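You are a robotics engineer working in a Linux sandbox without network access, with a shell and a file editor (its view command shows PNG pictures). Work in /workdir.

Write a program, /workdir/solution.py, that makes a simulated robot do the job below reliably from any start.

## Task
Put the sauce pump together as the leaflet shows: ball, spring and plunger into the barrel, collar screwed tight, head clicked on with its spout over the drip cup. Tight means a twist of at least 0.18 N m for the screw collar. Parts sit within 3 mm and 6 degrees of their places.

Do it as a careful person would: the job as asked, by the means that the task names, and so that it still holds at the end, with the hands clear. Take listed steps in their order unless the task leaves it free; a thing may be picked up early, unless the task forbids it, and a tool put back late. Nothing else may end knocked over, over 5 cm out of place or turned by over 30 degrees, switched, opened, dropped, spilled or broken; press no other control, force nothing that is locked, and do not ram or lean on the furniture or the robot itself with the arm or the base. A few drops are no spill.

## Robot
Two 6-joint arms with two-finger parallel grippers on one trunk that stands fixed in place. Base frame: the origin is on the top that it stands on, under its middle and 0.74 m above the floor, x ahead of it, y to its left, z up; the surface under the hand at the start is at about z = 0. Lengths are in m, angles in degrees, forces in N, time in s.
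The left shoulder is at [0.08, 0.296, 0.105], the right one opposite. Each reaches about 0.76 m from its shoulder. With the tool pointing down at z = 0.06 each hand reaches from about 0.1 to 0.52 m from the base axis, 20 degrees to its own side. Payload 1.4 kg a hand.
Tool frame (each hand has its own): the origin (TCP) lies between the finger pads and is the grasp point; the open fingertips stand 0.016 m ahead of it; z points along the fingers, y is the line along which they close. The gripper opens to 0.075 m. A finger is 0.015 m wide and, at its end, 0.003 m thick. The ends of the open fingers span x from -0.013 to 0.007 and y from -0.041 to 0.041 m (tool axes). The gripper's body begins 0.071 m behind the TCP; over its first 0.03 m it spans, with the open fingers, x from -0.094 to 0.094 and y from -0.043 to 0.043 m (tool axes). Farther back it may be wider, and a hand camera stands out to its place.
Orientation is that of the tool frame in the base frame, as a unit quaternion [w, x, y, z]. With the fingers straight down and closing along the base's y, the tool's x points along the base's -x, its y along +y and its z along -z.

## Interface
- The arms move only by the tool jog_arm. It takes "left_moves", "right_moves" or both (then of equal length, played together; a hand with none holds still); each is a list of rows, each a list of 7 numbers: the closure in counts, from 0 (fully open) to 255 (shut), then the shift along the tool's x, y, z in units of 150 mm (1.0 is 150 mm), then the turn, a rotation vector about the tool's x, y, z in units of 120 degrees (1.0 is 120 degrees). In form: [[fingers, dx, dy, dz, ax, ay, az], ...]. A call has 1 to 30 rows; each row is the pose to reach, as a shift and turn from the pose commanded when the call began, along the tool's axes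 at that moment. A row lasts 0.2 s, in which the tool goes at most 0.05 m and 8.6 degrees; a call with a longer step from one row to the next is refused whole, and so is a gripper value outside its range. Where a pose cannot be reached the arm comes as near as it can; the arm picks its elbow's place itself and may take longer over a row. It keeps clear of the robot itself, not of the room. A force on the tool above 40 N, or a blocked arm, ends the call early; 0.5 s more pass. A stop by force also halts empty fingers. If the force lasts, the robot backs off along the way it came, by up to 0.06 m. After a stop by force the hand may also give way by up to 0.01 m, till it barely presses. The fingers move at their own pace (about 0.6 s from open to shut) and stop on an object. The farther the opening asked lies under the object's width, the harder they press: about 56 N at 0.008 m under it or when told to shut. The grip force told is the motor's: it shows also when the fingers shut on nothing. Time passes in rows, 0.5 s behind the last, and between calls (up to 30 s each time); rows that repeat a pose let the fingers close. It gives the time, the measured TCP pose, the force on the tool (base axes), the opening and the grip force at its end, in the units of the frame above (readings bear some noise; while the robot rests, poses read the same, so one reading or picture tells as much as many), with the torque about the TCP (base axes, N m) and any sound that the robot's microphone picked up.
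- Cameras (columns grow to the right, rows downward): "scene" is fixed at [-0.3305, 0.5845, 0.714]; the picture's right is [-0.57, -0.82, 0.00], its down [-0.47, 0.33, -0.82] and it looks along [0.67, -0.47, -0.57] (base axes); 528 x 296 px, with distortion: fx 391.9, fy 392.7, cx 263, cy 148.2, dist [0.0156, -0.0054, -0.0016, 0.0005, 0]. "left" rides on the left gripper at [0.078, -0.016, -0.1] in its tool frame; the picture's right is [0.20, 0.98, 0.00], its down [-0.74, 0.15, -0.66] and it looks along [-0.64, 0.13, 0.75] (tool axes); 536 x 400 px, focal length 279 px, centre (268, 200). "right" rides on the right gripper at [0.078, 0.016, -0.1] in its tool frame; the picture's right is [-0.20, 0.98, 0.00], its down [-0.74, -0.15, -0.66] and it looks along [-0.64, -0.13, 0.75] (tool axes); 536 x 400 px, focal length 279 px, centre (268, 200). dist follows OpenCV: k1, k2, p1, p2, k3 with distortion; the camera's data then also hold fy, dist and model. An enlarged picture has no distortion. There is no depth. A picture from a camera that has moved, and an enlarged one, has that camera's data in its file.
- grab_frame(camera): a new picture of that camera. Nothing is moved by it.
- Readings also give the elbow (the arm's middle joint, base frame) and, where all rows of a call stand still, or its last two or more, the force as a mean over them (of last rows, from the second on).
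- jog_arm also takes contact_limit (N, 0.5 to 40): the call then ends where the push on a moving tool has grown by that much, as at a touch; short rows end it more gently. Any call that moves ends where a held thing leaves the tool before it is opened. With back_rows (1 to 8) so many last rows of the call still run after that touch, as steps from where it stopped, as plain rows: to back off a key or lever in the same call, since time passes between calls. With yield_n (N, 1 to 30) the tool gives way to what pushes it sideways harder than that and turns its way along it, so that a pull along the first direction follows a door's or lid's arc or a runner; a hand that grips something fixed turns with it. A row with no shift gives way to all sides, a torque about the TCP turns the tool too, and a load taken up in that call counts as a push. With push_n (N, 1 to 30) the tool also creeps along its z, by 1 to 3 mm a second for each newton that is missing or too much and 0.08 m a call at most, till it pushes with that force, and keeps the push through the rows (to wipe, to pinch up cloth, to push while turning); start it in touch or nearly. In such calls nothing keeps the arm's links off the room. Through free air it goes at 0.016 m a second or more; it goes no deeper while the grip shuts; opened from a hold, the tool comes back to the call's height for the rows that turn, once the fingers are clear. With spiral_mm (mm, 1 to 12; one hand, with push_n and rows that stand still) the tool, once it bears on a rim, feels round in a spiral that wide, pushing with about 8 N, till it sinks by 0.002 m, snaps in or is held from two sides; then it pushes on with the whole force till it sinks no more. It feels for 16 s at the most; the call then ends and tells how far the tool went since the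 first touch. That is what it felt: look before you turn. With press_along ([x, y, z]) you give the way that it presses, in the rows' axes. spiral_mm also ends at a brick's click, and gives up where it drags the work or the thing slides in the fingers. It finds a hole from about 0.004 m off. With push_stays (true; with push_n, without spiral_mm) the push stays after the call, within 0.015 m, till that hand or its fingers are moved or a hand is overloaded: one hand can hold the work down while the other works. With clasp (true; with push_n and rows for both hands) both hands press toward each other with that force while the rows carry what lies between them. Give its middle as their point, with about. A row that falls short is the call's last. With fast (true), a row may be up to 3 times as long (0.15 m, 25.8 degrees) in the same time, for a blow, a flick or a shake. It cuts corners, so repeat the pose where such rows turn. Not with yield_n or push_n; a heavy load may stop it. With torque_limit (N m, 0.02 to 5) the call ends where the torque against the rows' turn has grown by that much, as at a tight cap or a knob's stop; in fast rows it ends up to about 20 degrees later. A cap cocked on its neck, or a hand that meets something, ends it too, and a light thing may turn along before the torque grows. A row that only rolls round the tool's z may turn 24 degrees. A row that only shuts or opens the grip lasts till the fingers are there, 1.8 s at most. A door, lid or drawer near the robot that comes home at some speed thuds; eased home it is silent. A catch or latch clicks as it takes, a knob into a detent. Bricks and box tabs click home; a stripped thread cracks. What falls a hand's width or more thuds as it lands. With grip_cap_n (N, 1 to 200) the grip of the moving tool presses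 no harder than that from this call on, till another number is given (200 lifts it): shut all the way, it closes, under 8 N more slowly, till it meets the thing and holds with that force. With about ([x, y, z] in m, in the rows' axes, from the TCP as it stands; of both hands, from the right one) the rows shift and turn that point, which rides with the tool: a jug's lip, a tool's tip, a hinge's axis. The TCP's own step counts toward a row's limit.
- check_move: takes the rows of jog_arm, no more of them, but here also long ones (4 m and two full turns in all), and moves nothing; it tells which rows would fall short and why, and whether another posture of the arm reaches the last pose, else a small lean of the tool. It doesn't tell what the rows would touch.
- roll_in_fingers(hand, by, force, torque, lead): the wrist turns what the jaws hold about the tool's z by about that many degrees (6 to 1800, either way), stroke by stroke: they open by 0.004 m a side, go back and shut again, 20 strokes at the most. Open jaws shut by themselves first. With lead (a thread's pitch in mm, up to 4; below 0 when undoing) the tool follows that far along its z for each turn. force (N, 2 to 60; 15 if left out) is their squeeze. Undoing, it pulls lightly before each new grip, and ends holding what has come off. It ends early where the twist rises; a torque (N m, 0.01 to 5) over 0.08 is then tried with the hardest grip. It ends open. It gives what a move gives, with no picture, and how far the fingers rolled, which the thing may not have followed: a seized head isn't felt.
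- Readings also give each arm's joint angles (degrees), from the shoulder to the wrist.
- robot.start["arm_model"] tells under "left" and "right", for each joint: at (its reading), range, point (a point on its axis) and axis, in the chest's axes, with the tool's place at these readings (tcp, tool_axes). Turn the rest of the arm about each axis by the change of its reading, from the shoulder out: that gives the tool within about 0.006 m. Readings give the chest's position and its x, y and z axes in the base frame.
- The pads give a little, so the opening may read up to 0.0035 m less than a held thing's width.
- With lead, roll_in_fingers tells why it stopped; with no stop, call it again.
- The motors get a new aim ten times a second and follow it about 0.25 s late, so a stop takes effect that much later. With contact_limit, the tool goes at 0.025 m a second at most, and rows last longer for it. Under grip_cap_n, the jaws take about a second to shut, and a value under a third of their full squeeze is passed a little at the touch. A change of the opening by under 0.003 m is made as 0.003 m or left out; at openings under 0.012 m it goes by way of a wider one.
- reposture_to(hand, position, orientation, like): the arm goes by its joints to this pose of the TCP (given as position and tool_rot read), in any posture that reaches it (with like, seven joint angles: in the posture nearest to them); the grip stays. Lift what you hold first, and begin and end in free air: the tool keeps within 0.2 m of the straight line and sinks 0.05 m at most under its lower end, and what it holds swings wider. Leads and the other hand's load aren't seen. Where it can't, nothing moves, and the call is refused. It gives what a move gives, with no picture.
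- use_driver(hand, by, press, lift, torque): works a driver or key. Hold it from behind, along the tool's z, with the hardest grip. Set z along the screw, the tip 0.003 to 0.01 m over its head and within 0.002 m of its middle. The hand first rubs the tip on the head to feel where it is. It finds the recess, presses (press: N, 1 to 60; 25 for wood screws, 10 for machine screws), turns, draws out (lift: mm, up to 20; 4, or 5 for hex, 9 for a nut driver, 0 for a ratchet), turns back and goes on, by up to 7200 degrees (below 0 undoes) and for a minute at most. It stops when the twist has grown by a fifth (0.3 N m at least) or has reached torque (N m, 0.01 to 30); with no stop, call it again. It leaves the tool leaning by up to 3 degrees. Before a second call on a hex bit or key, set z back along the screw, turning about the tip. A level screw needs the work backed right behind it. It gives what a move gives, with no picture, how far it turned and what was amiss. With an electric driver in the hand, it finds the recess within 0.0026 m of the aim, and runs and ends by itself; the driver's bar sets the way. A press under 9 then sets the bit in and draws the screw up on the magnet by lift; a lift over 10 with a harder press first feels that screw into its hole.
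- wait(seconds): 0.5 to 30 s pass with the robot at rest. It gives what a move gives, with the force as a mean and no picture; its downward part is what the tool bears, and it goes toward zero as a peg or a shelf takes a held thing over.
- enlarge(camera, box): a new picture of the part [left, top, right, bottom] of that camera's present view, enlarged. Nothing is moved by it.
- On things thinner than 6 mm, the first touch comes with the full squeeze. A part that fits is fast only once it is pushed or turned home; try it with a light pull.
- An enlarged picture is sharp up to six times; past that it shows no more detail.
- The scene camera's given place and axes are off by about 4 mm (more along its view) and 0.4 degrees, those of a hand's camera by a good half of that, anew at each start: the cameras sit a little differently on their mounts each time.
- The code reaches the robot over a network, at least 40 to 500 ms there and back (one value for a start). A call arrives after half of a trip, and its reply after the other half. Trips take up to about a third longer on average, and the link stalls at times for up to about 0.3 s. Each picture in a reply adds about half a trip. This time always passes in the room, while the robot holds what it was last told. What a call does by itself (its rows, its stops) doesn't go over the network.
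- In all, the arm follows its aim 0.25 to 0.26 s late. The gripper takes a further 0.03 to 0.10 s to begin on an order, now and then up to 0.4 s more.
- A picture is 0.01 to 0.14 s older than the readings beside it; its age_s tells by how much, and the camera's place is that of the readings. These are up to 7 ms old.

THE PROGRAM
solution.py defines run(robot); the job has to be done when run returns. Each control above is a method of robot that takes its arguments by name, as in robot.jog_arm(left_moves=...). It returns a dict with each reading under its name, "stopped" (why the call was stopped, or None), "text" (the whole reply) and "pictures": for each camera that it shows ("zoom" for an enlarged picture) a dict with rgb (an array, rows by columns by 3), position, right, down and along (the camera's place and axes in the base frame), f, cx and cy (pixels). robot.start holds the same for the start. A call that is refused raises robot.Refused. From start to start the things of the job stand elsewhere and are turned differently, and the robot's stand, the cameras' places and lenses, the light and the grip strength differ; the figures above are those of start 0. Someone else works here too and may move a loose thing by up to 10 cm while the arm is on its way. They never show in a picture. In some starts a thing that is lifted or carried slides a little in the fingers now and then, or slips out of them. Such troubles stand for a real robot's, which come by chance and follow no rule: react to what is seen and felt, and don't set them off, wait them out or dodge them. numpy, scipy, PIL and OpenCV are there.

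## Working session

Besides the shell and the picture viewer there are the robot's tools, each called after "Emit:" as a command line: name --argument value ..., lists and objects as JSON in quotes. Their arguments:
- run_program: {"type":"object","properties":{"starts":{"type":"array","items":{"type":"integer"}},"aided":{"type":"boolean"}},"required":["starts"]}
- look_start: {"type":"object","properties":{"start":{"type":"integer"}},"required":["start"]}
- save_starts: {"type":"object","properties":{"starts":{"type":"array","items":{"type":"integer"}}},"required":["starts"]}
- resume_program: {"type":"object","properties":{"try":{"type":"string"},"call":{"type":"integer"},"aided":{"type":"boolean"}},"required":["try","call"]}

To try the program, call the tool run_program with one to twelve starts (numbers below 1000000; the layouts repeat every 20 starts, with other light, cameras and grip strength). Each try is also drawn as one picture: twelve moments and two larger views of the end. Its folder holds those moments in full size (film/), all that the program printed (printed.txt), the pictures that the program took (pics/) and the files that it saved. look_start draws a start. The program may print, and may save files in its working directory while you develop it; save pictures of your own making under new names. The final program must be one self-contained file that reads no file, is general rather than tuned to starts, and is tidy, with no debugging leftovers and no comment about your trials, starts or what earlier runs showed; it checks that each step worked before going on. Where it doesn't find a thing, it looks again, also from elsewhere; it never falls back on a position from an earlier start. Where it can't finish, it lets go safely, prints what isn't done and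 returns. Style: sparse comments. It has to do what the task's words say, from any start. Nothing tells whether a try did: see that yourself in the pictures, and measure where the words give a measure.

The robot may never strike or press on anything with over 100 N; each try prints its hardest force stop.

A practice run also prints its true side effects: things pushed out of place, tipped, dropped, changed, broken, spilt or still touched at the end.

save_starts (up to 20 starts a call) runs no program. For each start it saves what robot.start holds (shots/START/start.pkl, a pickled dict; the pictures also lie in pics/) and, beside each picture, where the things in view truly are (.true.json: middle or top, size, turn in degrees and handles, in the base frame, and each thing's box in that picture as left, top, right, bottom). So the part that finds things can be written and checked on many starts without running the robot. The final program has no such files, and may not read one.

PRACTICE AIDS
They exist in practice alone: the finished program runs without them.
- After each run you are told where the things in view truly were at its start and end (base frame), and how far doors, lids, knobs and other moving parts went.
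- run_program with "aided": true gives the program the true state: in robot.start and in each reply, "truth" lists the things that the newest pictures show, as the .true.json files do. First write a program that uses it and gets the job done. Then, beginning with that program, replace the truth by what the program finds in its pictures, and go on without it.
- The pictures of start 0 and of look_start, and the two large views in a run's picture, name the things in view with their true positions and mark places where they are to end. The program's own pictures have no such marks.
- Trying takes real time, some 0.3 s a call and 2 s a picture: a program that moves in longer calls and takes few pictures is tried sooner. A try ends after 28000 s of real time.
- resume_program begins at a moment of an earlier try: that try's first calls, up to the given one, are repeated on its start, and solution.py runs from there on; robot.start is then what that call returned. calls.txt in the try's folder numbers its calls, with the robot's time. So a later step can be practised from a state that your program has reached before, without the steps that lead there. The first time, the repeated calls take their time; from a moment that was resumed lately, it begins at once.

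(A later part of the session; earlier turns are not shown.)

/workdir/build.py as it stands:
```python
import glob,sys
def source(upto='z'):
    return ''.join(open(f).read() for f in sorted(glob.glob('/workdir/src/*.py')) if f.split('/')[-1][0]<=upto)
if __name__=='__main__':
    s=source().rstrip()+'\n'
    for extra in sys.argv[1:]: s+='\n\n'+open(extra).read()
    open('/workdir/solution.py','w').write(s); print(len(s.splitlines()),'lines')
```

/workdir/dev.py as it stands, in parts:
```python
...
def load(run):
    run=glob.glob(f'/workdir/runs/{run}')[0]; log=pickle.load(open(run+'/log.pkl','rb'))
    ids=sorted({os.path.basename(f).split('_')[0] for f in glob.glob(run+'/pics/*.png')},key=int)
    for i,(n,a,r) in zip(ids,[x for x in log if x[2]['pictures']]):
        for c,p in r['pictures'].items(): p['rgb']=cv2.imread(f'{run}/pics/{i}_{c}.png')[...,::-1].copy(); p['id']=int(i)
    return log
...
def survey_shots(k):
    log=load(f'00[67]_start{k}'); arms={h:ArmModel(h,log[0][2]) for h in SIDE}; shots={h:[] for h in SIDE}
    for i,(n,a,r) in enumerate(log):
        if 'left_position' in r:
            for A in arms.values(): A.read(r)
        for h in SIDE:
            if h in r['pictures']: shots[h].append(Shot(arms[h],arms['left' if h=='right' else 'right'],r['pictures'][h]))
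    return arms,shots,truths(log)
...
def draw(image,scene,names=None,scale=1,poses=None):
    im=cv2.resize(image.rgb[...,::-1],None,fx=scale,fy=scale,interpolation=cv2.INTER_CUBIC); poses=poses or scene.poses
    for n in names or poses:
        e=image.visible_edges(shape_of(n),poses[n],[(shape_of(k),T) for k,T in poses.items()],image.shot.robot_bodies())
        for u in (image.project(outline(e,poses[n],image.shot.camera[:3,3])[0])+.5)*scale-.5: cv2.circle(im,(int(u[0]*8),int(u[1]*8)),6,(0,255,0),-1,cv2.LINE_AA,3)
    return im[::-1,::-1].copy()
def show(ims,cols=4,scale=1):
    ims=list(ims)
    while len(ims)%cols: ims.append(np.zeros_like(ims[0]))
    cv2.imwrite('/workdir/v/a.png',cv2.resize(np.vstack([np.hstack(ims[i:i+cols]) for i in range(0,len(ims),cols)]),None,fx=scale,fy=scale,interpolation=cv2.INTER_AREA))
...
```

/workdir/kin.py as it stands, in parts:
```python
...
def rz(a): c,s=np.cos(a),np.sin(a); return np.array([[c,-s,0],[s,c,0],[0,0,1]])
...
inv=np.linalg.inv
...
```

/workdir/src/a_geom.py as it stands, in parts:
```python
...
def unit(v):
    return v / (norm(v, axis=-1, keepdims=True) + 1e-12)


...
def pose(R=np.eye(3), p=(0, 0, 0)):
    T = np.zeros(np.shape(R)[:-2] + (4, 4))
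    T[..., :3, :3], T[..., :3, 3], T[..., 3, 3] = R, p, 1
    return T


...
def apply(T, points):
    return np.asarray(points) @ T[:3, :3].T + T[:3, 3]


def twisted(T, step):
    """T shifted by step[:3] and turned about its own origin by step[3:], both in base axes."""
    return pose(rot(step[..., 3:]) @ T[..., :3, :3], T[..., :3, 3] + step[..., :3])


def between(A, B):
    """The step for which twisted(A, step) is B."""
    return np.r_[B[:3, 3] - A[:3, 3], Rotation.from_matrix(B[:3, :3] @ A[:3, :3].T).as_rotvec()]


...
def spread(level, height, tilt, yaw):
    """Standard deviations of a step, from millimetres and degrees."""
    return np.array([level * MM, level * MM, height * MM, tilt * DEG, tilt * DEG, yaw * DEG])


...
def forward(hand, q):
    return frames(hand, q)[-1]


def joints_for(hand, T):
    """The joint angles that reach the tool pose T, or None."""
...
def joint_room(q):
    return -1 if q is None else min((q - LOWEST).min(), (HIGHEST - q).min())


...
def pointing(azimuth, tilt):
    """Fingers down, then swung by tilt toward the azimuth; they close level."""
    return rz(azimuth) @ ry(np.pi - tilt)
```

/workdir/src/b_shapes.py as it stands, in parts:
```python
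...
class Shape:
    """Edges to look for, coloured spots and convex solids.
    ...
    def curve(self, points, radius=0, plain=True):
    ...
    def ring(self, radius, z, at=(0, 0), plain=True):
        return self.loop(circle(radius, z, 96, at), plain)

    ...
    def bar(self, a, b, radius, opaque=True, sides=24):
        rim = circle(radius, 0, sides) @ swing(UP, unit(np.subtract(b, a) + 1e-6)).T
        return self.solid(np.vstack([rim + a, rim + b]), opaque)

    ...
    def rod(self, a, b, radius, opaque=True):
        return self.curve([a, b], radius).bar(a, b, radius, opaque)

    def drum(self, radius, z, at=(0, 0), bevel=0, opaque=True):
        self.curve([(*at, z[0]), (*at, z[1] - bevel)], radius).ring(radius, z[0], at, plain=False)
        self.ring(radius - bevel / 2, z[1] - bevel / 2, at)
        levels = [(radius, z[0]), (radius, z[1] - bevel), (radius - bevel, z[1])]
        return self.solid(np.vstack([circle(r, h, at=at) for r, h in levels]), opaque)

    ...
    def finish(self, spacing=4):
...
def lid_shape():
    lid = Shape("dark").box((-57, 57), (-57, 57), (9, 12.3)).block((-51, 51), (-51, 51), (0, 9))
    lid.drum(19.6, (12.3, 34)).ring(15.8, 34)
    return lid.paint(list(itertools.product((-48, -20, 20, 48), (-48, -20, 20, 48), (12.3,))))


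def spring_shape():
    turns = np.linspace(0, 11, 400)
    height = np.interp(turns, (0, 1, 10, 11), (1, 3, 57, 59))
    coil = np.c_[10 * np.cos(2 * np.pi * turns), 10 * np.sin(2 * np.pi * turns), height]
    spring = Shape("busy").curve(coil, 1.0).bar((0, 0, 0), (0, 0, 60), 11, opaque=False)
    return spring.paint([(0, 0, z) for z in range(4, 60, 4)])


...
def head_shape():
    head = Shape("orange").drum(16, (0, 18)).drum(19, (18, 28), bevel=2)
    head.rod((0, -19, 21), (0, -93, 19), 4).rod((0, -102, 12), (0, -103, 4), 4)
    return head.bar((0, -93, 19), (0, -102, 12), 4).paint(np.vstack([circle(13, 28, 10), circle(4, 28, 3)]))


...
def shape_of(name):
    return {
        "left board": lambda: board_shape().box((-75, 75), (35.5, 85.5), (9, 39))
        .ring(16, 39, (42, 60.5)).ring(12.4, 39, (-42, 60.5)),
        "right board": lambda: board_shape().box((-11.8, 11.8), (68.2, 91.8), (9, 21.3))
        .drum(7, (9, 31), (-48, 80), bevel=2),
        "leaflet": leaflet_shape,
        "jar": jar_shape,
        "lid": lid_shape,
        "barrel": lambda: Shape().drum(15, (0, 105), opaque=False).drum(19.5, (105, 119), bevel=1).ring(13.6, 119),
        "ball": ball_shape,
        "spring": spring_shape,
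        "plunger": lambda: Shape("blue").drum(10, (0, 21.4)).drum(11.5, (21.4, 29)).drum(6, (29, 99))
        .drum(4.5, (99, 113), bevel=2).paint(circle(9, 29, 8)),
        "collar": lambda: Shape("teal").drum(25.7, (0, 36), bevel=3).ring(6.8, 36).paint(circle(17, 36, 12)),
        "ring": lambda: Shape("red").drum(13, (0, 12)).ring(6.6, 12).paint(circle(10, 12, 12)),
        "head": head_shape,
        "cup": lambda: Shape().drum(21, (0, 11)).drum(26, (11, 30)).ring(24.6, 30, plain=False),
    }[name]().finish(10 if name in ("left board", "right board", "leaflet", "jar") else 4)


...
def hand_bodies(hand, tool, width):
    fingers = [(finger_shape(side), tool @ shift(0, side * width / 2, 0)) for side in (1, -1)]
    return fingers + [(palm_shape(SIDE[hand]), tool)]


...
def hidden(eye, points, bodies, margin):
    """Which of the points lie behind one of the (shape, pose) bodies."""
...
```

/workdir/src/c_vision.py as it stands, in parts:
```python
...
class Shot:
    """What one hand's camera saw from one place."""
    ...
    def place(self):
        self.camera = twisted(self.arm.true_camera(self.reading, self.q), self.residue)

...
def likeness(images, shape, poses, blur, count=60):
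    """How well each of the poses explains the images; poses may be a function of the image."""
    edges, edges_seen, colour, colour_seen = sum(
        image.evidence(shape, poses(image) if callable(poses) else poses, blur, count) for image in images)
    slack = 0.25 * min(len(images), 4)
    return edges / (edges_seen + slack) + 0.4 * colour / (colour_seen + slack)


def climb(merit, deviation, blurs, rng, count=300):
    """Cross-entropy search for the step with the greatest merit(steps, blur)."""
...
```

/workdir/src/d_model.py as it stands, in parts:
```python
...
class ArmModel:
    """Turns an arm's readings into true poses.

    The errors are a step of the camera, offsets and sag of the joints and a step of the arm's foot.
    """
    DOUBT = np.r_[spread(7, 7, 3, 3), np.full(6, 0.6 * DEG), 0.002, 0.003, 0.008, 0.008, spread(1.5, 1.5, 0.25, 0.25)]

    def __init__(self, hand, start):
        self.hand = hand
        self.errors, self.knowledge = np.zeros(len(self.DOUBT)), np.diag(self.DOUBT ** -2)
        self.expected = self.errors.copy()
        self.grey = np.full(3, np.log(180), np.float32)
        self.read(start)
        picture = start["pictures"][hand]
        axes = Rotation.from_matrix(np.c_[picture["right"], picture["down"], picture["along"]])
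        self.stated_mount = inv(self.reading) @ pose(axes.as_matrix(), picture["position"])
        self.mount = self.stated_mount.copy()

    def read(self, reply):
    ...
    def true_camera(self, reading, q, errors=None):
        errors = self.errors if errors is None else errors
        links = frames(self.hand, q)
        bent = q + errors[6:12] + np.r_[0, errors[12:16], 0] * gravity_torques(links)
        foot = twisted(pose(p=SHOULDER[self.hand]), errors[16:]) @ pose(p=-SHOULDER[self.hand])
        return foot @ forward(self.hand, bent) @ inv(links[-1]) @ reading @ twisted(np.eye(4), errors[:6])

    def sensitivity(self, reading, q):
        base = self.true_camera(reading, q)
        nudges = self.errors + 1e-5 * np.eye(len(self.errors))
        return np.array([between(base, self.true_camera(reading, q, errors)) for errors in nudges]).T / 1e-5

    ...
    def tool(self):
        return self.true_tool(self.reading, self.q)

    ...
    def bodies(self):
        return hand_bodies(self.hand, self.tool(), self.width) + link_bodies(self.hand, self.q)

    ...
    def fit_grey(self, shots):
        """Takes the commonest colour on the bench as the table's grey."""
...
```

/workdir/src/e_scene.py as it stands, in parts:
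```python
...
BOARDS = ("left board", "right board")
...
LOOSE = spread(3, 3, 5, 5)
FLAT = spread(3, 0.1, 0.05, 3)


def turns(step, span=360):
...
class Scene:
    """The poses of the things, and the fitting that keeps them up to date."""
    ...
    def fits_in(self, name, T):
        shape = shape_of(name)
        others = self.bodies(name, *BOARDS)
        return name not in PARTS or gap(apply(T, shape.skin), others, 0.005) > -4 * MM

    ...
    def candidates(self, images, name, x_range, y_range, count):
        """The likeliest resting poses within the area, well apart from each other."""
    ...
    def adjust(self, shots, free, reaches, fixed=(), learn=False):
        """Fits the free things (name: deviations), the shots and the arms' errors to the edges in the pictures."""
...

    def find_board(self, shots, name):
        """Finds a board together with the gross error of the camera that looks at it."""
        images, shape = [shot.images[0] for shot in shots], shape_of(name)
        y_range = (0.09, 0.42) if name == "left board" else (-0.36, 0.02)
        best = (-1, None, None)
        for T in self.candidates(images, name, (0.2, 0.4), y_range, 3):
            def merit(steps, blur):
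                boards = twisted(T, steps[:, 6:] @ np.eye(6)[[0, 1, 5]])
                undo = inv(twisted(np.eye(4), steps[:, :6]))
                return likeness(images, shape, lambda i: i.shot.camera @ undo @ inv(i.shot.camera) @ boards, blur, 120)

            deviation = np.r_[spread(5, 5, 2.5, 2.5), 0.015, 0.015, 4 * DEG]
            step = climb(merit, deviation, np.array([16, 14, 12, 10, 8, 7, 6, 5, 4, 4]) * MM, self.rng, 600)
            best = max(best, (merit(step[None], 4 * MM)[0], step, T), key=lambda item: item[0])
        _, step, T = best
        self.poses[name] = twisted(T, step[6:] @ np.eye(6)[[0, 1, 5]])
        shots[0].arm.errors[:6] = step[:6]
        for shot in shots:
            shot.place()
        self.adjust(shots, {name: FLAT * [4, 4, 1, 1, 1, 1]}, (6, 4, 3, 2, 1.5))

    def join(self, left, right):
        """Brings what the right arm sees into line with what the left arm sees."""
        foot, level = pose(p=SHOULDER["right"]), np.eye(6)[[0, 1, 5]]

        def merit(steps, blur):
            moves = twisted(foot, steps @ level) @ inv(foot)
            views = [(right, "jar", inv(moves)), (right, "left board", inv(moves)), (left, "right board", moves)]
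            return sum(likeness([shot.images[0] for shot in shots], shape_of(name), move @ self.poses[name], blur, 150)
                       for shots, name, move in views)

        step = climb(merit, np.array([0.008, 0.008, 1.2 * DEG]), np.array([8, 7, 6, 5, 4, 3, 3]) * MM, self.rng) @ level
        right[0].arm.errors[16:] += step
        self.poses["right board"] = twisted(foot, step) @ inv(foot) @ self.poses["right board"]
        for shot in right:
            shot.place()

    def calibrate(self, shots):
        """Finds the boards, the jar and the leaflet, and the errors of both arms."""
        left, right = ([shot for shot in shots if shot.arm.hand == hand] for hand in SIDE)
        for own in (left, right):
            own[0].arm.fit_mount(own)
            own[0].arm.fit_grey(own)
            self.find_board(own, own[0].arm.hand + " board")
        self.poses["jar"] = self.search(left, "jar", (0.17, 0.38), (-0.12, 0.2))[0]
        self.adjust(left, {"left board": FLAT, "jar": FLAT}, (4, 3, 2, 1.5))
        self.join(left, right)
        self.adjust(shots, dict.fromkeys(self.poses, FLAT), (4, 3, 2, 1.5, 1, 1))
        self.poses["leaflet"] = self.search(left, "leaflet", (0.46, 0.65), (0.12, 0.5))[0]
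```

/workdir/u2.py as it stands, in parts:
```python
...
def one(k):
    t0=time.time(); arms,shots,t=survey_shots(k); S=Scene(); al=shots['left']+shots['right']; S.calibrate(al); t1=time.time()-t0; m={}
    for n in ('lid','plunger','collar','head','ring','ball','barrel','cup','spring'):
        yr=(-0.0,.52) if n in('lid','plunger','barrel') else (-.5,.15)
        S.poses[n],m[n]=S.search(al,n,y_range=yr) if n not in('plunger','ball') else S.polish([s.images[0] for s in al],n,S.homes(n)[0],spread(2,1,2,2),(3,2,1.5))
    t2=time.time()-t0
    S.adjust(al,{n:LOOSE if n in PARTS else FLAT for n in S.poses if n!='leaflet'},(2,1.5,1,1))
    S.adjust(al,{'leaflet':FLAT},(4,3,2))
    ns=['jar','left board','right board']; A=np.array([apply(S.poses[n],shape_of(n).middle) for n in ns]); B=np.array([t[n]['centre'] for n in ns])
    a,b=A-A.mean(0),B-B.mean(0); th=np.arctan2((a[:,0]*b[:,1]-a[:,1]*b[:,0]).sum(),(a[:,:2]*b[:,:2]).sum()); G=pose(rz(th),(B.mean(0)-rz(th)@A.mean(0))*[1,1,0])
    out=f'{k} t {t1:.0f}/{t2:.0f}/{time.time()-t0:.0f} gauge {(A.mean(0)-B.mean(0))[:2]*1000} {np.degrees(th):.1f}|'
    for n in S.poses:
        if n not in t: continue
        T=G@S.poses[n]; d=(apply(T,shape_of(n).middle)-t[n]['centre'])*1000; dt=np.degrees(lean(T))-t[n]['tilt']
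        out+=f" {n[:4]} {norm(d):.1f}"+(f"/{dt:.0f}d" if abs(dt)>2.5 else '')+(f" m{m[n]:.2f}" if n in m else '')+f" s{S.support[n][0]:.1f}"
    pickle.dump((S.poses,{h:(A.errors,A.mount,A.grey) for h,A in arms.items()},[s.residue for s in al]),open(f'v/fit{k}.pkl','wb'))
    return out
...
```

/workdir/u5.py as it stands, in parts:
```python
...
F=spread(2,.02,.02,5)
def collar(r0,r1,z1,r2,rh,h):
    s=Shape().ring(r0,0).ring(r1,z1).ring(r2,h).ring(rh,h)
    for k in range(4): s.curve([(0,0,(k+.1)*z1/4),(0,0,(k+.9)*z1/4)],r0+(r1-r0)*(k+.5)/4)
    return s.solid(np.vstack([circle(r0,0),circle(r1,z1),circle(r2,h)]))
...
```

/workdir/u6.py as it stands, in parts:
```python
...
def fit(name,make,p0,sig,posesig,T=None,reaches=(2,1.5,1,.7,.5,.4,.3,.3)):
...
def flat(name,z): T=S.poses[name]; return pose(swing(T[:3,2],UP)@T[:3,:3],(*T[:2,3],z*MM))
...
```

View /workdir/v/a.png

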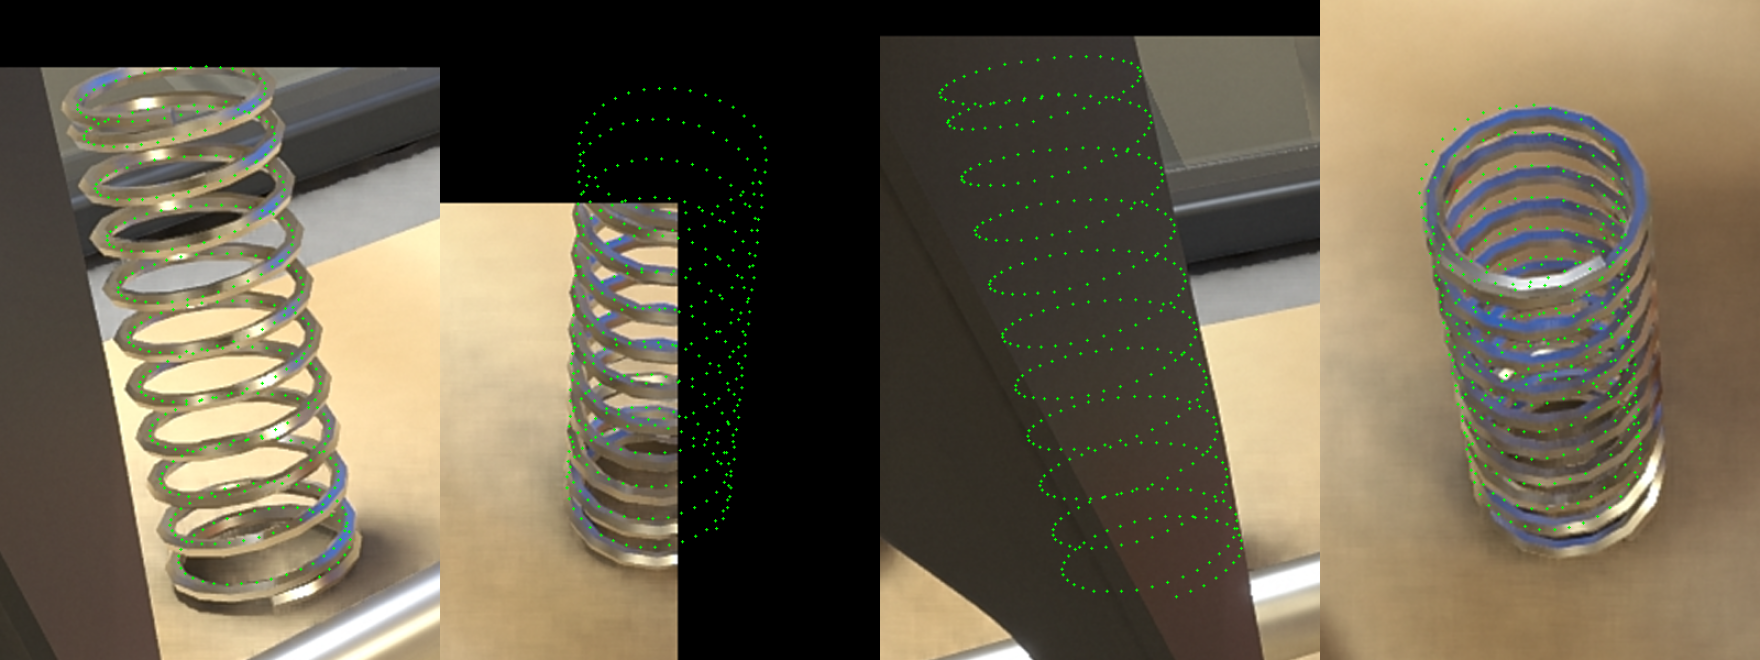

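```bash
cd /workdir && python3 - <<'E'
s=open('u5.py').read()
head=s[:s.index('def collar(')]
open('u6.py','w').write(head+'''
def spring(R,w,z0,z1,z2,z3,n):
    t=np.linspace(0,n,400); z=np.interp(t,(0,1,n-1,n),(z0,z1,z2,z3)); s=Shape()
    P=np.c_[R*np.cos(2*np.pi*t),R*np.sin(2*np.pi*t),z]*MM
    s.edges=np.vstack([np.c_[(P[1:]+P[:-1])/2,unit(np.diff(P,axis=0)),np.full(399,r*MM),np.ones(399)] for r in(w,-w)])
    return s.bar((0,0,0),(0,0,60),11,opaque=False)
T=flat('spring',9); T[:2,3]=[.2943,-.1346]; zs=[i for i in images if i.f>400]; rng=np.random.default_rng(0); res=[]
for R in(10,10.5):
  for n in(10.5,10.75,11,11.25):
    p=[R,.95,.9,2.8,57.2,59.1,n]; sh=spring(*p).finish()
    st=climb(lambda s,b:likeness(zs,sh,twisted(T,s),b,300),spread(1,.3,.3,120),np.array([1,1,.7,.5,.4,.3,.3])*MM,rng,400); T2=twisted(T,st)
    print(R,n,likeness(zs,sh,T2[None],.0003,800),end=' ')
    fit('spring',spring,p,[.3,.2,1,1,1,1,.1],spread(1,.3,.2,10),T2,(.5,.4,.3,.3))
''')
E
python3 u6.py
```

```text
10 10.5 [0.17] spring [10.04  0.84  0.92  3.37 56.69 59.42 10.52] [ 293.81 -135.25    9.05] 0.2 0.56
10 10.75 [0.18] spring [10.03  0.94  1.2   3.3  57.11 59.56 10.82] [ 293.32 -136.07    8.91] 0.2 0.66
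10 11 [0.2] spring [10.03  0.94  1.2   2.64 57.45 59.02 11.01] [ 293.26 -136.22    9.13] 0.1 0.66
10 11.25 [0.17] spring [10.01  0.92  1.49  1.85 57.81 59.19 11.23] [ 293.3  -136.17    8.92] 0.1 0.65
10.5 10.5 [0.16] spring [10.6   0.87  1.17  3.13 56.91 59.5  10.53] [ 294.03 -136.13    9.14] 0.1 0.54
10.5 10.75 [0.16] spring [10.62  0.91  0.59  2.98 57.12 59.85 10.83] [ 294.03 -135.85    9.01] 0.1 0.58
10.5 11 [0.17] spring [10.23  0.96  0.95  2.43 57.23 58.73 10.98] [ 293.74 -135.2     8.97] 0.2 0.63
10.5 11.25 [0.12] spring [10.5   0.92  1.03  3.05 57.43 58.96 11.34] [ 293.78 -136.31    8.95] 0.2 0.49
```

```bash
cd /workdir && python3 - <<'E'
s=open('src/b_shapes.py').read()
s=s.replace('''        self.ring(radius - bevel / 2, z[1] - bevel / 2, at)
''','''        for drop in (0, bevel) if bevel > 2 else (bevel / 3,):
            self.ring(radius - bevel + drop, z[1] - drop, at)
''')
s=s.replace("Shape(\"teal\").drum(25.7, (0, 36), bevel=3).ring(6.8, 36)","Shape(\"teal\").drum(25.8, (0, 36), bevel=2.8).ring(6.7, 36)")
s=s.replace("Shape().drum(21, (0, 11)).drum(26, (11, 30)).ring(24.6, 30, plain=False)","Shape().drum(21.3, (0, 9.5)).drum(26, (13.7, 30.2)).ring(24.7, 30.2, plain=False)")
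s=s.replace("drum(13, (0, 12)).ring(6.6, 12)","drum(12.9, (0, 12)).ring(6.5, 12)")
s=s.replace("drum(16, (0, 18)).drum(19, (18, 28), bevel=2)","drum(15.8, (0, 17.6)).drum(18.9, (17.6, 28), bevel=1.5)")
s=s.replace("rod((0, -19, 21), (0, -93, 19), 4).rod((0, -102, 12), (0, -103, 4), 4)","rod((0, -19, 19.5), (0, -93, 19.5), 4).rod((0, -102, 12), (0, -102, 4), 4)").replace("bar((0, -93, 19), ","bar((0, -93, 19.5), ")
s=s.replace("(1, 3, 57, 59)","(1, 2.8, 57.2, 59)").replace("curve(coil, 1.0)","curve(coil, 0.95)")
s=s.replace("(9, 12.3)).block","(9.3, 12)).block").replace("drum(19.6, (12.3, 34))","drum(19.7, (12, 34))").replace("(12.3,)","(12,)")
s=s.replace("drum(19.5, (105, 119), bevel=1)","drum(19.5, (105, 119), bevel=0.7)")
open('src/b_shapes.py','w').write(s)
s=open('src/d_model.py').read()
s=s.replace("np.full(6, 0.6 * DEG), 0.002, 0.003, 0.008, 0.008, spread(1.5, 1.5, 0.25, 0.25)]","np.full(6, 0.8 * DEG), 0.001, 0.002, 0.008, 0.01, spread(1.5, 1.5, 0.4, 0.2)]")
open('src/d_model.py','w').write(s)
s=open('u2.py').read()
s=s.replace('''        out+=f" {n[:4]} {norm(d):.1f}"+(f"/{dt:.0f}d" if abs(dt)>2.5 else '')+(f" m{m[n]:.2f}" if n in m else '')+f" s{S.support[n][0]:.1f}"''','''        if norm(d)>(2.2 if n!='leaflet' else 12) or abs(dt)>2.5 or S.support[n][0]<.45: out+=f" {n[:4]} {norm(d):.1f}"+(f"/{dt:.0f}d" if abs(dt)>2.5 else '')+(f" m{m[n]:.2f}" if n in m else '')+f" s{S.support[n][0]:.1f}"''')
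s=s.replace("t {t1:.0f}/{t2:.0f}/{time.time()-t0:.0f} gauge","g")
open('u2.py','w').write(s)
E
time python3 u2.py $(seq 0 19)
```

```text
0 g [ 5.67 -4.33] 0.8| head 2.5 m0.40 s0.6 spri 13.8/14d m0.21 s0.3
1 g [ 0.65 -4.73] 0.8| barr 152.0/5d m0.17 s0.3 cup 0.5/3d m0.29 s0.6
2 g [-1.8  -4.63] 1.1|
3 g [ 3.04 -0.02] -0.3| cup 1.5/3d m0.28 s0.6
4 g [-6.93 -0.08] -0.9| head 2.3 m0.41 s0.6 ring 0.7/4d m0.61 s0.7 cup 1.5/3d m0.27 s0.5 spri 6.7/-8d m0.22 s0.4
5 g [ 7.   -2.98] 0.9| spri 1.3 m0.25 s0.4
6 g [5.04 1.23] -0.4| cup 1.2/4d m0.28 s0.6
7 g [2.52 0.63] -0.7| spri 13.6/4d m0.24 s0.4
8 g [ 5.08 -7.29] 1.2| head 5.3/4d m0.41 s0.5 barr 5.0/-10d m0.24 s0.6 cup 0.3/3d m0.29 s0.6
9 g [-4.22  2.5 ] -0.8| ring 0.8/5d m0.45 s0.6 ball 1.7 m0.24 s0.4 spri 2.4 m0.38 s0.5
10 g [ 0.11 -3.58] 0.2| spri 2.3 m0.30 s0.5
11 g [-7.94  4.26] -1.2|
12 g [-6.47  0.78] -0.9| ring 1.8/3d m0.63 s0.7
13 g [-0.22 -4.95] 0.6| ring 0.4/3d m0.47 s0.7 cup 0.2/3d m0.27 s0.6
14 g [ 3.52 -2.11] 0.5|
15 g [-0.3 -3.8] 1.5| barr 255.3/-60d m0.15 s0.4 spri 30.4/89d m0.19 s0.3
16 g [-3.03  1.04] -0.2|
17 g [-3.59  4.94] -0.5| leaf 80.8 s0.8 head 3.1 m0.45 s0.6 cup 0.5/3d m0.28 s0.6 spri 1.5 m0.23 s0.4
18 g [-2.87  0.93] 0.2| spri 4.4/4d m0.23 s0.5
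19 g [-21.62  -0.33] -0.5| ring 0.3/3d m0.46 s0.7 barr 56.1/9d m0.08 s0.2 cup 0.8/4d m0.27 s0.7 spri 2.6 m0.31 s0.5
real	4m54.123s
user	9m42.765s
sys	0m1.300s
```

```bash
cd /workdir && cat > u7.py <<'E'
from dev import *
ims=[]
for spec in sys.argv[1:]:
    k,h,idx=spec.split(':'); arms,al,t=survey_shots(int(k)); poses,cal,res=pickle.load(open(f'v/fit{k}.pkl','rb')); S=Scene(); S.poses=poses
    for hh,A in arms.items(): A.errors,A.mount,A.grey=cal[hh]
    for s,r in zip(al['left']+al['right'],res): s.residue=r; s.place()
    A=arms[h]; print(k,A.errors[:3]*1e3,np.degrees(A.errors[3:12]),A.errors[12:16]*1e3,A.errors[16:19]*1e3,np.degrees(A.errors[19:]))
    ims+=[draw(al[h][int(i)].images[0],S) for i in idx]
show(ims,4,.8)
E
python3 u7.py 19:left:0125 1:left:0156 15:left:0156
```

```text
19 [ -4.53 -11.75 -14.33] [ 5.15  2.53  0.7   0.76 -0.44  0.01  0.38 -0.25 -0.25] [ 0.02  0.35 16.18  0.98] [ 0.62  0.41 -0.74] [-0.13 -0.42  0.05]
1 [-10.52   1.14  -1.4 ] [-0.55 -0.9  -1.51  0.22 -0.23 -0.2  -0.12 -0.17 -0.33] [-0.01 -0.39  0.11  0.76] [-0.39  0.62 -0.04] [ 0.34 -0.22  0.01]
15 [-4.52 -1.91 -3.34] [ 0.43 -1.02  0.78 -0.36  0.36 -0.61 -0.88 -0.18 -0.04] [-0.26 -1.05  1.17  3.43] [-0.17  0.02 -0.41] [ 0.45 -0.   -0.02]
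```

View /workdir/v/a.png

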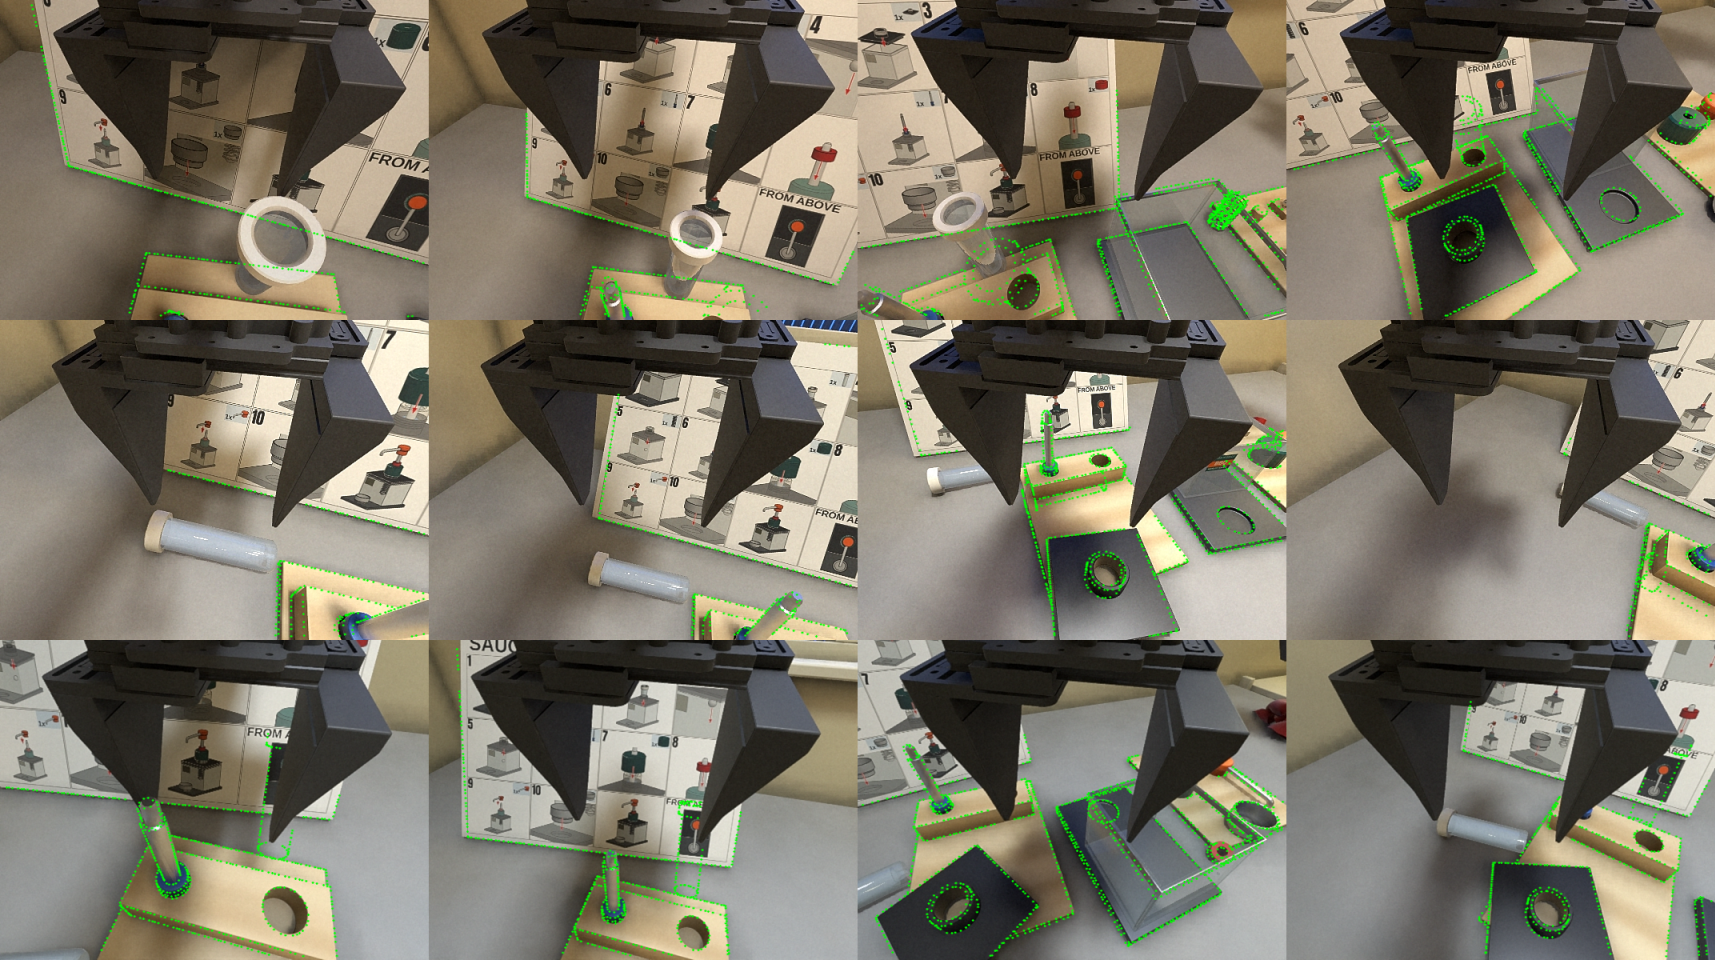

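```bash
cd /workdir && cat > u8.py <<'E'
from dev import *
from multiprocessing import Pool
def one(k):
    arms,al,t=survey_shots(k); poses,cal,res=pickle.load(open(f'v/fit{k}.pkl','rb')); S=Scene(); S.poses=poses
    for hh,A in arms.items(): A.errors,A.mount,A.grey=cal[hh]; A.knowledge=np.diag((A.DOUBT*np.r_[2,2,2,1.5,1.5,1.5,[1.5]*16])**-2)
    shots=al['left']+al['right']
    for s,r in zip(shots,res): s.residue=r; s.place()
    ns=['jar','left board','right board']; A=np.array([apply(S.poses[n],shape_of(n).middle) for n in ns]); B=np.array([t[n]['centre'] for n in ns])
    a,b=A-A.mean(0),B-B.mean(0); th=np.arctan2((a[:,0]*b[:,1]-a[:,1]*b[:,0]).sum(),(a[:,:2]*b[:,:2]).sum()); G=pose(rz(th),(B.mean(0)-rz(th)@A.mean(0))*[1,1,0])
    out={}
    for h,arm in arms.items():
        out[h]=np.array([between(s.reading@inv(arm.stated_mount),G@s.tool()) for s in al[h]])
    return out
if __name__=='__main__':
    R=Pool(2).map(one,range(20))
    for k in (0,11,19):
        for h in SIDE: print(k,h); print((R[k][h]*[1e3,1e3,1e3,57,57,57])[[1,3,4,6,7]].round(1))
    X=np.array([[r[h][1] for h in SIDE] for r in R])*[1e3,1e3,1e3,57,57,57]; print(X.mean(0),X.std(0))
E
python3 u8.py
```

```text
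0 left
[[ -1.5  -1.9   2.4  -0.5  -2.5  -1.6]
 [ -7.4  -6.8   0.1  -1.5  -1.3  -1.5]
 [-11.5  -7.5  -1.   -2.   -0.8  -1.4]
 [ -1.   -0.8   0.3   0.   -2.7  -1.4]
 [-10.   -1.5   4.1   0.   -2.5  -1.6]]
0 right
[[-1.5  2.   4.  -2.   0.7  1.7]
 [-1.8  1.2  3.1 -2.  -1.1  1.8]
 [-0.4  0.8  2.4 -1.6 -1.4  2. ]
 [-1.1  0.8  3.2 -1.4  1.3  2. ]
 [-1.9  0.9  2.8 -2.5 -1.   1.4]]
11 left
[[-1.1  1.6  0.1  1.4  3.7 -2.2]
 [ 5.4 12.8  0.9  3.6  1.1 -2.2]
 [11.6 15.   1.5  3.7  0.1 -2.4]
 [-0.4 -0.7  1.3 -0.   3.8 -2.4]
 [10.5 10.6 -4.3  4.1  0.6 -1.7]]
11 right
[[-2.  -1.   4.2  0.5 -0.  -0.9]
 [ 0.9 -2.8  3.2  0.1  0.4 -1. ]
 [ 0.3 -1.8  3.  -0.1  0.4 -1. ]
 [-1.4  2.   3.8  0.4 -0.3 -1.1]
 [-1.5 -3.6  3.  -0.1 -0.  -0.8]]
19 left
[[ -3.6  -3.2  -6.5   0.5   5.5   1.7]
 [  2.4  21.1  -6.3   5.    2.7   1.9]
 [  7.9  25.2  -4.4   5.4   0.9   1.6]
 [  0.5 -12.9  -4.7  -1.3   5.3   1.6]
 [  2.4  15.3 -13.6   4.4   3.    1.9]]
19 right
[[  3.    6.4  -6.6  -0.    4.8   2.2]
 [  5.4  -7.3  -6.7  -3.8   3.    2.2]
 [  7.6 -10.7  -4.4  -4.3   2.1   2.1]
 [  4.9  12.1  -4.2   2.    4.3   2.1]
 [  5.2  -4.4 -10.4  -3.7   2.5   2.1]]
[[-1.96 -2.49 -0.21 -0.01 -0.15 -0.18]
 [-0.52  2.18  0.31 -0.04  0.4   0.37]] [[1.51 2.2  2.45 1.2  2.33 1.71]
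 [2.4  3.32 3.51 1.49 1.72 1.78]]
```

```bash
cd /workdir && cat > u9.py <<'E'
from dev import *
S,shots=pickle.load(open('v/all13b.pkl','rb'))
Shot.DOUBT=spread(1.5,1.5,.4,.4)
S.adjust(shots,{n:LOOSE if n in PARTS else FLAT for n in S.poses if n!='leaflet'},(1,.7,.5))
W=1/spread(.4,.4,.12,.12)
for h in SIDE:
    ss=[s for s in shots if s.arm.hand==h]; A=ss[0].arm
    for label,sg in dict(
        old=np.r_[spread(7,7,3,3),np.full(6,.8*DEG),.001,.002,.008,.01,spread(1.5,1.5,.4,.2)],
        joints=np.r_[spread(2,2,.3,.3),np.full(6,3*DEG),.002,.003,.01,.01,spread(20,20,.01,.01)],
        joints_noflex=np.r_[spread(2,2,.3,.3),np.full(6,3*DEG),[1e-6]*4,spread(20,20,.01,.01)],
        joints_rot=np.r_[spread(2,2,.3,.3),np.full(6,3*DEG),.002,.003,.01,.01,spread(20,20,2,2)],
        all=np.r_[spread(20,20,3,3),np.full(6,3*DEG),.002,.003,.01,.01,spread(20,20,2,2)]).items():
        A.errors=np.zeros(22)
        for it in range(3):
            J=np.vstack([A.sensitivity(s.reading,s.q)*W[:,None] for s in ss]); r=np.concatenate([between(A.true_camera(s.reading,s.q),s.camera)*W for s in ss])
            A.errors=A.errors+np.linalg.solve(J.T@J+np.diag(sg**-2),J.T@r-A.errors*sg**-2)
        print(h,label,(r.reshape(-1,6)/W*[1e3,1e3,1e3,57,57,57]).std(0)); print('    ',A.errors[:3]*1e3,np.degrees(A.errors[3:6]),np.degrees(A.errors[6:12]),A.errors[12:16]*1e3,A.errors[16:19]*1e3,np.degrees(A.errors[19:]))
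    print((A.mount-A.stated_mount)[:3,3]@A.mount[:3,:3]*1e3)
E
python3 u9.py
```

```text
left old [0.31 0.33 0.35 0.06 0.08 0.13]
     [ 2.06 -0.41 -2.04] [-0.13 -1.4   1.32] [-0.1   0.41  0.04 -1.   -1.74  0.24] [ 0.48  0.16  4.1  14.94] [-0.18 -0.77  1.4 ] [-0.   -0.61 -0.01]
left joints [0.39 0.36 0.54 0.21 0.1  0.12]
     [-2.2  -0.06 -2.16] [-0.2  -0.05  0.1 ] [-0.12  0.25 -0.15 -0.95 -1.8   2.09] [-0.09  0.25  2.44 11.33] [-1.44 -0.58  1.07] [ 0.   -0.02 -0.  ]
left joints_noflex [0.36 0.36 0.54 0.23 0.11 0.13]
     [-2.2   0.37 -2.57] [-0.09 -0.09  0.05] [-0.12  0.2  -0.1  -0.95 -1.7   2.06] [-0.  0.  0.  0.] [-1.5  -0.63  0.41] [ 0.   -0.02 -0.  ]
left joints_rot [0.3  0.33 0.35 0.06 0.08 0.13]
     [-1.83 -0.64 -2.22] [-0.13 -0.2  -0.03] [-0.08  0.38  0.23 -1.11 -1.75  2.03] [ 0.54 -0.08  4.68 15.54] [-0.15 -0.74  1.87] [-0.   -0.62 -0.04]
left all [0.3  0.33 0.35 0.06 0.08 0.13]
     [-0.36 -0.6  -2.18] [-0.13 -0.67  0.49] [-0.08  0.38  0.24 -1.11 -1.75  1.34] [ 0.55 -0.09  4.7  15.34] [-0.13 -0.73  1.9 ] [ 0.   -0.62 -0.03]
[-1.05  0.13 -0.34]
right old [0.35 0.54 0.51 0.12 0.06 0.14]
     [-6.95 -0.94 -1.94] [-0.28  1.45 -1.9 ] [-0.27 -0.02  0.12  0.44 -1.25 -0.32] [-0.09  1.49  9.52 19.98] [0.4  1.26 2.75] [-0.27 -0.18 -0.02]
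right joints [0.32 0.51 0.69 0.14 0.1  0.15]
     [-1.39 -1.76 -2.26] [-0.08 -0.13 -0.09] [-0.31 -0.03 -0.1   0.36 -1.53 -2.77] [-0.26  1.81  9.36 11.6 ] [-0.16  2.02  3.02] [-0.01 -0.01 -0.  ]
right joints_noflex [0.36 0.51 0.71 0.17 0.15 0.15]
     [-1.23 -0.74 -3.01] [-0.02 -0.03 -0.01] [-0.32 -0.16  0.29  0.58 -1.68 -2.76] [-0.  0.  0.  0.] [-0.15  2.07  1.06] [-0.01 -0.01 -0.  ]
right joints_rot [0.35 0.53 0.51 0.12 0.07 0.14]
     [-1.63 -1.79 -2.05] [-0.26 -0.14 -0.07] [-0.2  -0.04  0.02  0.31 -1.26 -2.75] [-0.03  2.24 10.52 19.31] [0.42 1.26 3.73] [-0.27 -0.2  -0.09]
right all [0.35 0.53 0.5  0.12 0.07 0.14]
     [-4.94 -1.55 -1.84] [-0.28  0.84 -1.2 ] [-0.2  -0.03  0.05  0.31 -1.25 -1.25] [-0.03  2.19 10.64 20.43] [0.44 1.25 3.78] [-0.27 -0.2  -0.09]
[-2.09 -0.52 -1.65]
```

```bash
cd /workdir && python3 - <<'E'
s=open('src/d_model.py').read()
s=s.replace('''    The errors are a step of the camera, offsets and sag of the joints and a step of the arm's foot.
''','''    The errors are a step of the camera, offsets and sag of the joints, and a step of the whole arm
    about the place where the tool starts.
''')
a=s.index("    DOUBT = "); b=s.index("\n",a)
s=s[:a]+'''    DOUBT = np.r_[spread(1.2, 1.2, 0.3, 0.3), np.array([0.6, 0.8, 0.8, 3, 2.5, 2.5]) * DEG,
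                  0.001, 0.002, 0.007, 0.012, spread(3, 3, 0.6, 0.3)]'''+s[b:]
s=s.replace('''        self.read(start)
''','''        self.read(start)
        self.first_q, self.first_place = self.q, forward(hand, self.q)[:3, 3]
''')
s=s.replace('''        foot = twisted(pose(p=SHOULDER[self.hand]), errors[16:]) @ pose(p=-SHOULDER[self.hand])
        return foot @ forward(self.hand, bent) @ inv(links[-1]) @ reading @ twisted(np.eye(4), errors[:6])
''','''        first = forward(self.hand, self.first_q + errors[6:12])[:3, 3]
        whole = twisted(pose(p=self.first_place), errors[16:]) @ pose(p=-first)
        tool = whole @ forward(self.hand, bent) @ inv(links[-1]) @ reading @ inv(self.stated_mount)
        return tool @ self.mount @ twisted(np.eye(4), errors[:6])
''')
open('src/d_model.py','w').write(s)
s=open('src/e_scene.py').read()
a=s.index("    def find_board"); b=s.index("    def join")
s=s[:a]+'''    def find_board(self, shots, name):
        """Finds a board together with the gross errors of the wrist that looks at it."""
        arm, images, shape = shots[0].arm, [shot.images[0] for shot in shots], shape_of(name)
        gross = [9, 10, 11, 18]
        effects = {shot: arm.sensitivity(shot.reading, shot.q)[:, gross].T for shot in shots}
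        y_range = (0.08, 0.42) if name == "left board" else (-0.36, 0.03)
        found = []
        for T in self.candidates(images, name, (0.2, 0.4), y_range, 3):
            def merit(steps, blur):
                def seen_from(image):
                    camera = image.shot.camera
                    return camera @ inv(twisted(camera, steps[:, 3:] @ effects[image.shot])) @ boards

                boards = twisted(T, steps[:, :3] @ LEVEL)
                return likeness(images, shape, seen_from, blur, 120)

            deviation = np.r_[0.015, 0.015, 4 * DEG, arm.DOUBT[gross] * 1.2]
            step = climb(merit, deviation, np.array([20, 16, 14, 12, 10, 8, 7, 6, 5, 4, 4]) * MM, self.rng, 600)
            found.append((merit(step[None], 4 * MM)[0], twisted(T, step[:3] @ LEVEL), step[3:]))
        _, self.poses[name], arm.errors[gross] = max(found, key=lambda item: item[0])
        for shot in shots:
            shot.place()
        self.adjust(shots, {name: FLAT * [4, 4, 1, 1, 1, 1]}, (6, 4, 3, 2, 1.5))

'''+s[b:]
s=s.replace('''foot, level = pose(p=SHOULDER["right"]), np.eye(6)[[0, 1, 5]]''','''pivot = pose(p=right[0].arm.first_place)''').replace("twisted(foot, steps @ level) @ inv(foot)","twisted(pivot, steps @ LEVEL) @ inv(pivot)").replace("self.rng) @ level","self.rng) @ LEVEL").replace("twisted(foot, step) @ inv(foot)","twisted(pivot, step) @ inv(pivot)")
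s=s.replace("FLAT = spread(3, 0.1, 0.05, 3)\n","FLAT = spread(3, 0.1, 0.05, 3)\nLEVEL = np.eye(6)[[0, 1, 5]]\n")
s=s.replace('''            own[0].arm.fit_grey(own)
''','''            for shot in own:
                shot.place()
            own[0].arm.fit_grey(own)
''')
s=s.replace('''        others = self.bodies(name, *BOARDS)
''','''        others = self.bodies(name)
''')
open('src/e_scene.py','w').write(s)
E
cat > u10.py <<'E'
from dev import *
arms,al,t=survey_shots(0)
for hand,s in SIDE.items():
    A=arms[hand]
    def cells(x,y,z): return np.array([(a,b,z) for a in np.arange(*x,.02) for b in np.arange(*y,.02)])
    C=np.vstack([cells((.13,.48),(.04,.51),.02),cells((.3,.44),(.08,.33),.125),cells((.15,.42),(-.12,.2),.05)[::2]]) if hand=='left' else np.vstack([cells((.11,.51),(-.45,.1),.02),cells((.15,.42),(-.12,.2),.05)[::2]])
    cand=[]
    for phi,r,az,tilt in itertools.product(range(-40,76,10),(.13,.17,.21,.25,.29,.32),(-40,-20,0,20,40),(3,10,20,32)):
        for z in (.25,.23,.21,.19,.18,.17):
            T=pose(pointing(-s*(phi+az)*DEG,tilt*DEG),(*(SHOULDER[hand][:2]+r*np.array([np.cos(phi*DEG),-s*np.sin(phi*DEG)])),z)); q=joints_for(hand,T)
            if joint_room(q)>3*DEG and (z>.175 or r<.2) and z<=.19+tilt*.0015: break
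        else: continue
        cam=T@A.mount; L=apply(inv(cam),C); u=L[:,:2]/np.maximum(L[:,2:],.01)*279
        if norm(cam[:2,3]-SHOULDER[hand][:2])<.11: continue
        ok=(abs(u)<[250,182]).all(1)&(L[:,2]>.05); ok[ok]=~hidden(cam[:3,3],C[ok],hand_bodies(hand,T,.075),.005)
        d=C-cam[:3,3]; cand.append(((phi,r,z,az,tilt),ok*np.minimum(1,(.28/norm(d,axis=1))**2)*np.minimum(1,-d[:,2]/norm(d,axis=1)/.6),np.degrees(q).round()))
    f=lambda n:-np.exp(-n/1.0).sum()
    rules=[lambda p:p[4]>=32 and p[3]>=40 and p[0]>10,lambda p:p[4]>=32 and p[3]<=-20 and p[1]>=.25,lambda p:p[3]<=-40]+[lambda p:True]*6
    pick=[None]*9
    for it in range(4):
        for i,rule in enumerate(rules):
            n=sum(p[1] for j,p in enumerate(pick) if p and j!=i); pick[i]=max((c for c in cand if rule(c[0])),key=lambda c:f(n+c[1]))
    n=sum(p[1] for p in pick); print(hand,np.percentile(n,[1,5,20,50]),[p[0] for p in sorted(pick,key=lambda p:p[0])])
E
python3 u10.py; python3 u2.py 19 11 0 4
```

```text
left [0.56 1.05 1.91 2.68] [(-10, 0.25, 0.19, -40, 10), (0, 0.21, 0.19, -40, 10), (10, 0.17, 0.18, -40, 10), (20, 0.25, 0.23, 40, 32), (40, 0.25, 0.19, -20, 10), (40, 0.25, 0.23, -20, 32), (50, 0.17, 0.18, -40, 10), (60, 0.17, 0.18, -40, 10), (70, 0.17, 0.18, -40, 10)]
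right [0.   0.96 1.52 2.51] [(0, 0.21, 0.19, -40, 10), (10, 0.17, 0.18, -40, 10), (30, 0.21, 0.23, 40, 32), (40, 0.17, 0.18, -40, 10), (50, 0.32, 0.19, 20, 10), (60, 0.17, 0.18, -40, 10), (60, 0.25, 0.19, -40, 10), (60, 0.25, 0.23, -40, 32), (70, 0.17, 0.18, -40, 10)]
19 g [-0.33 -0.88] -0.2| head 3.2 m0.41 s0.7
11 g [ 1.52 -2.21] -0.1|
0 g [0.22 1.01] 0.2| head 2.3/3d m0.40 s0.7 spri 4.1 m0.20 s0.4
4 g [-1.04 -0.53] 0.1| head 2.3 m0.41 s0.7 spri 7.8/-11d m0.22 s0.4
```

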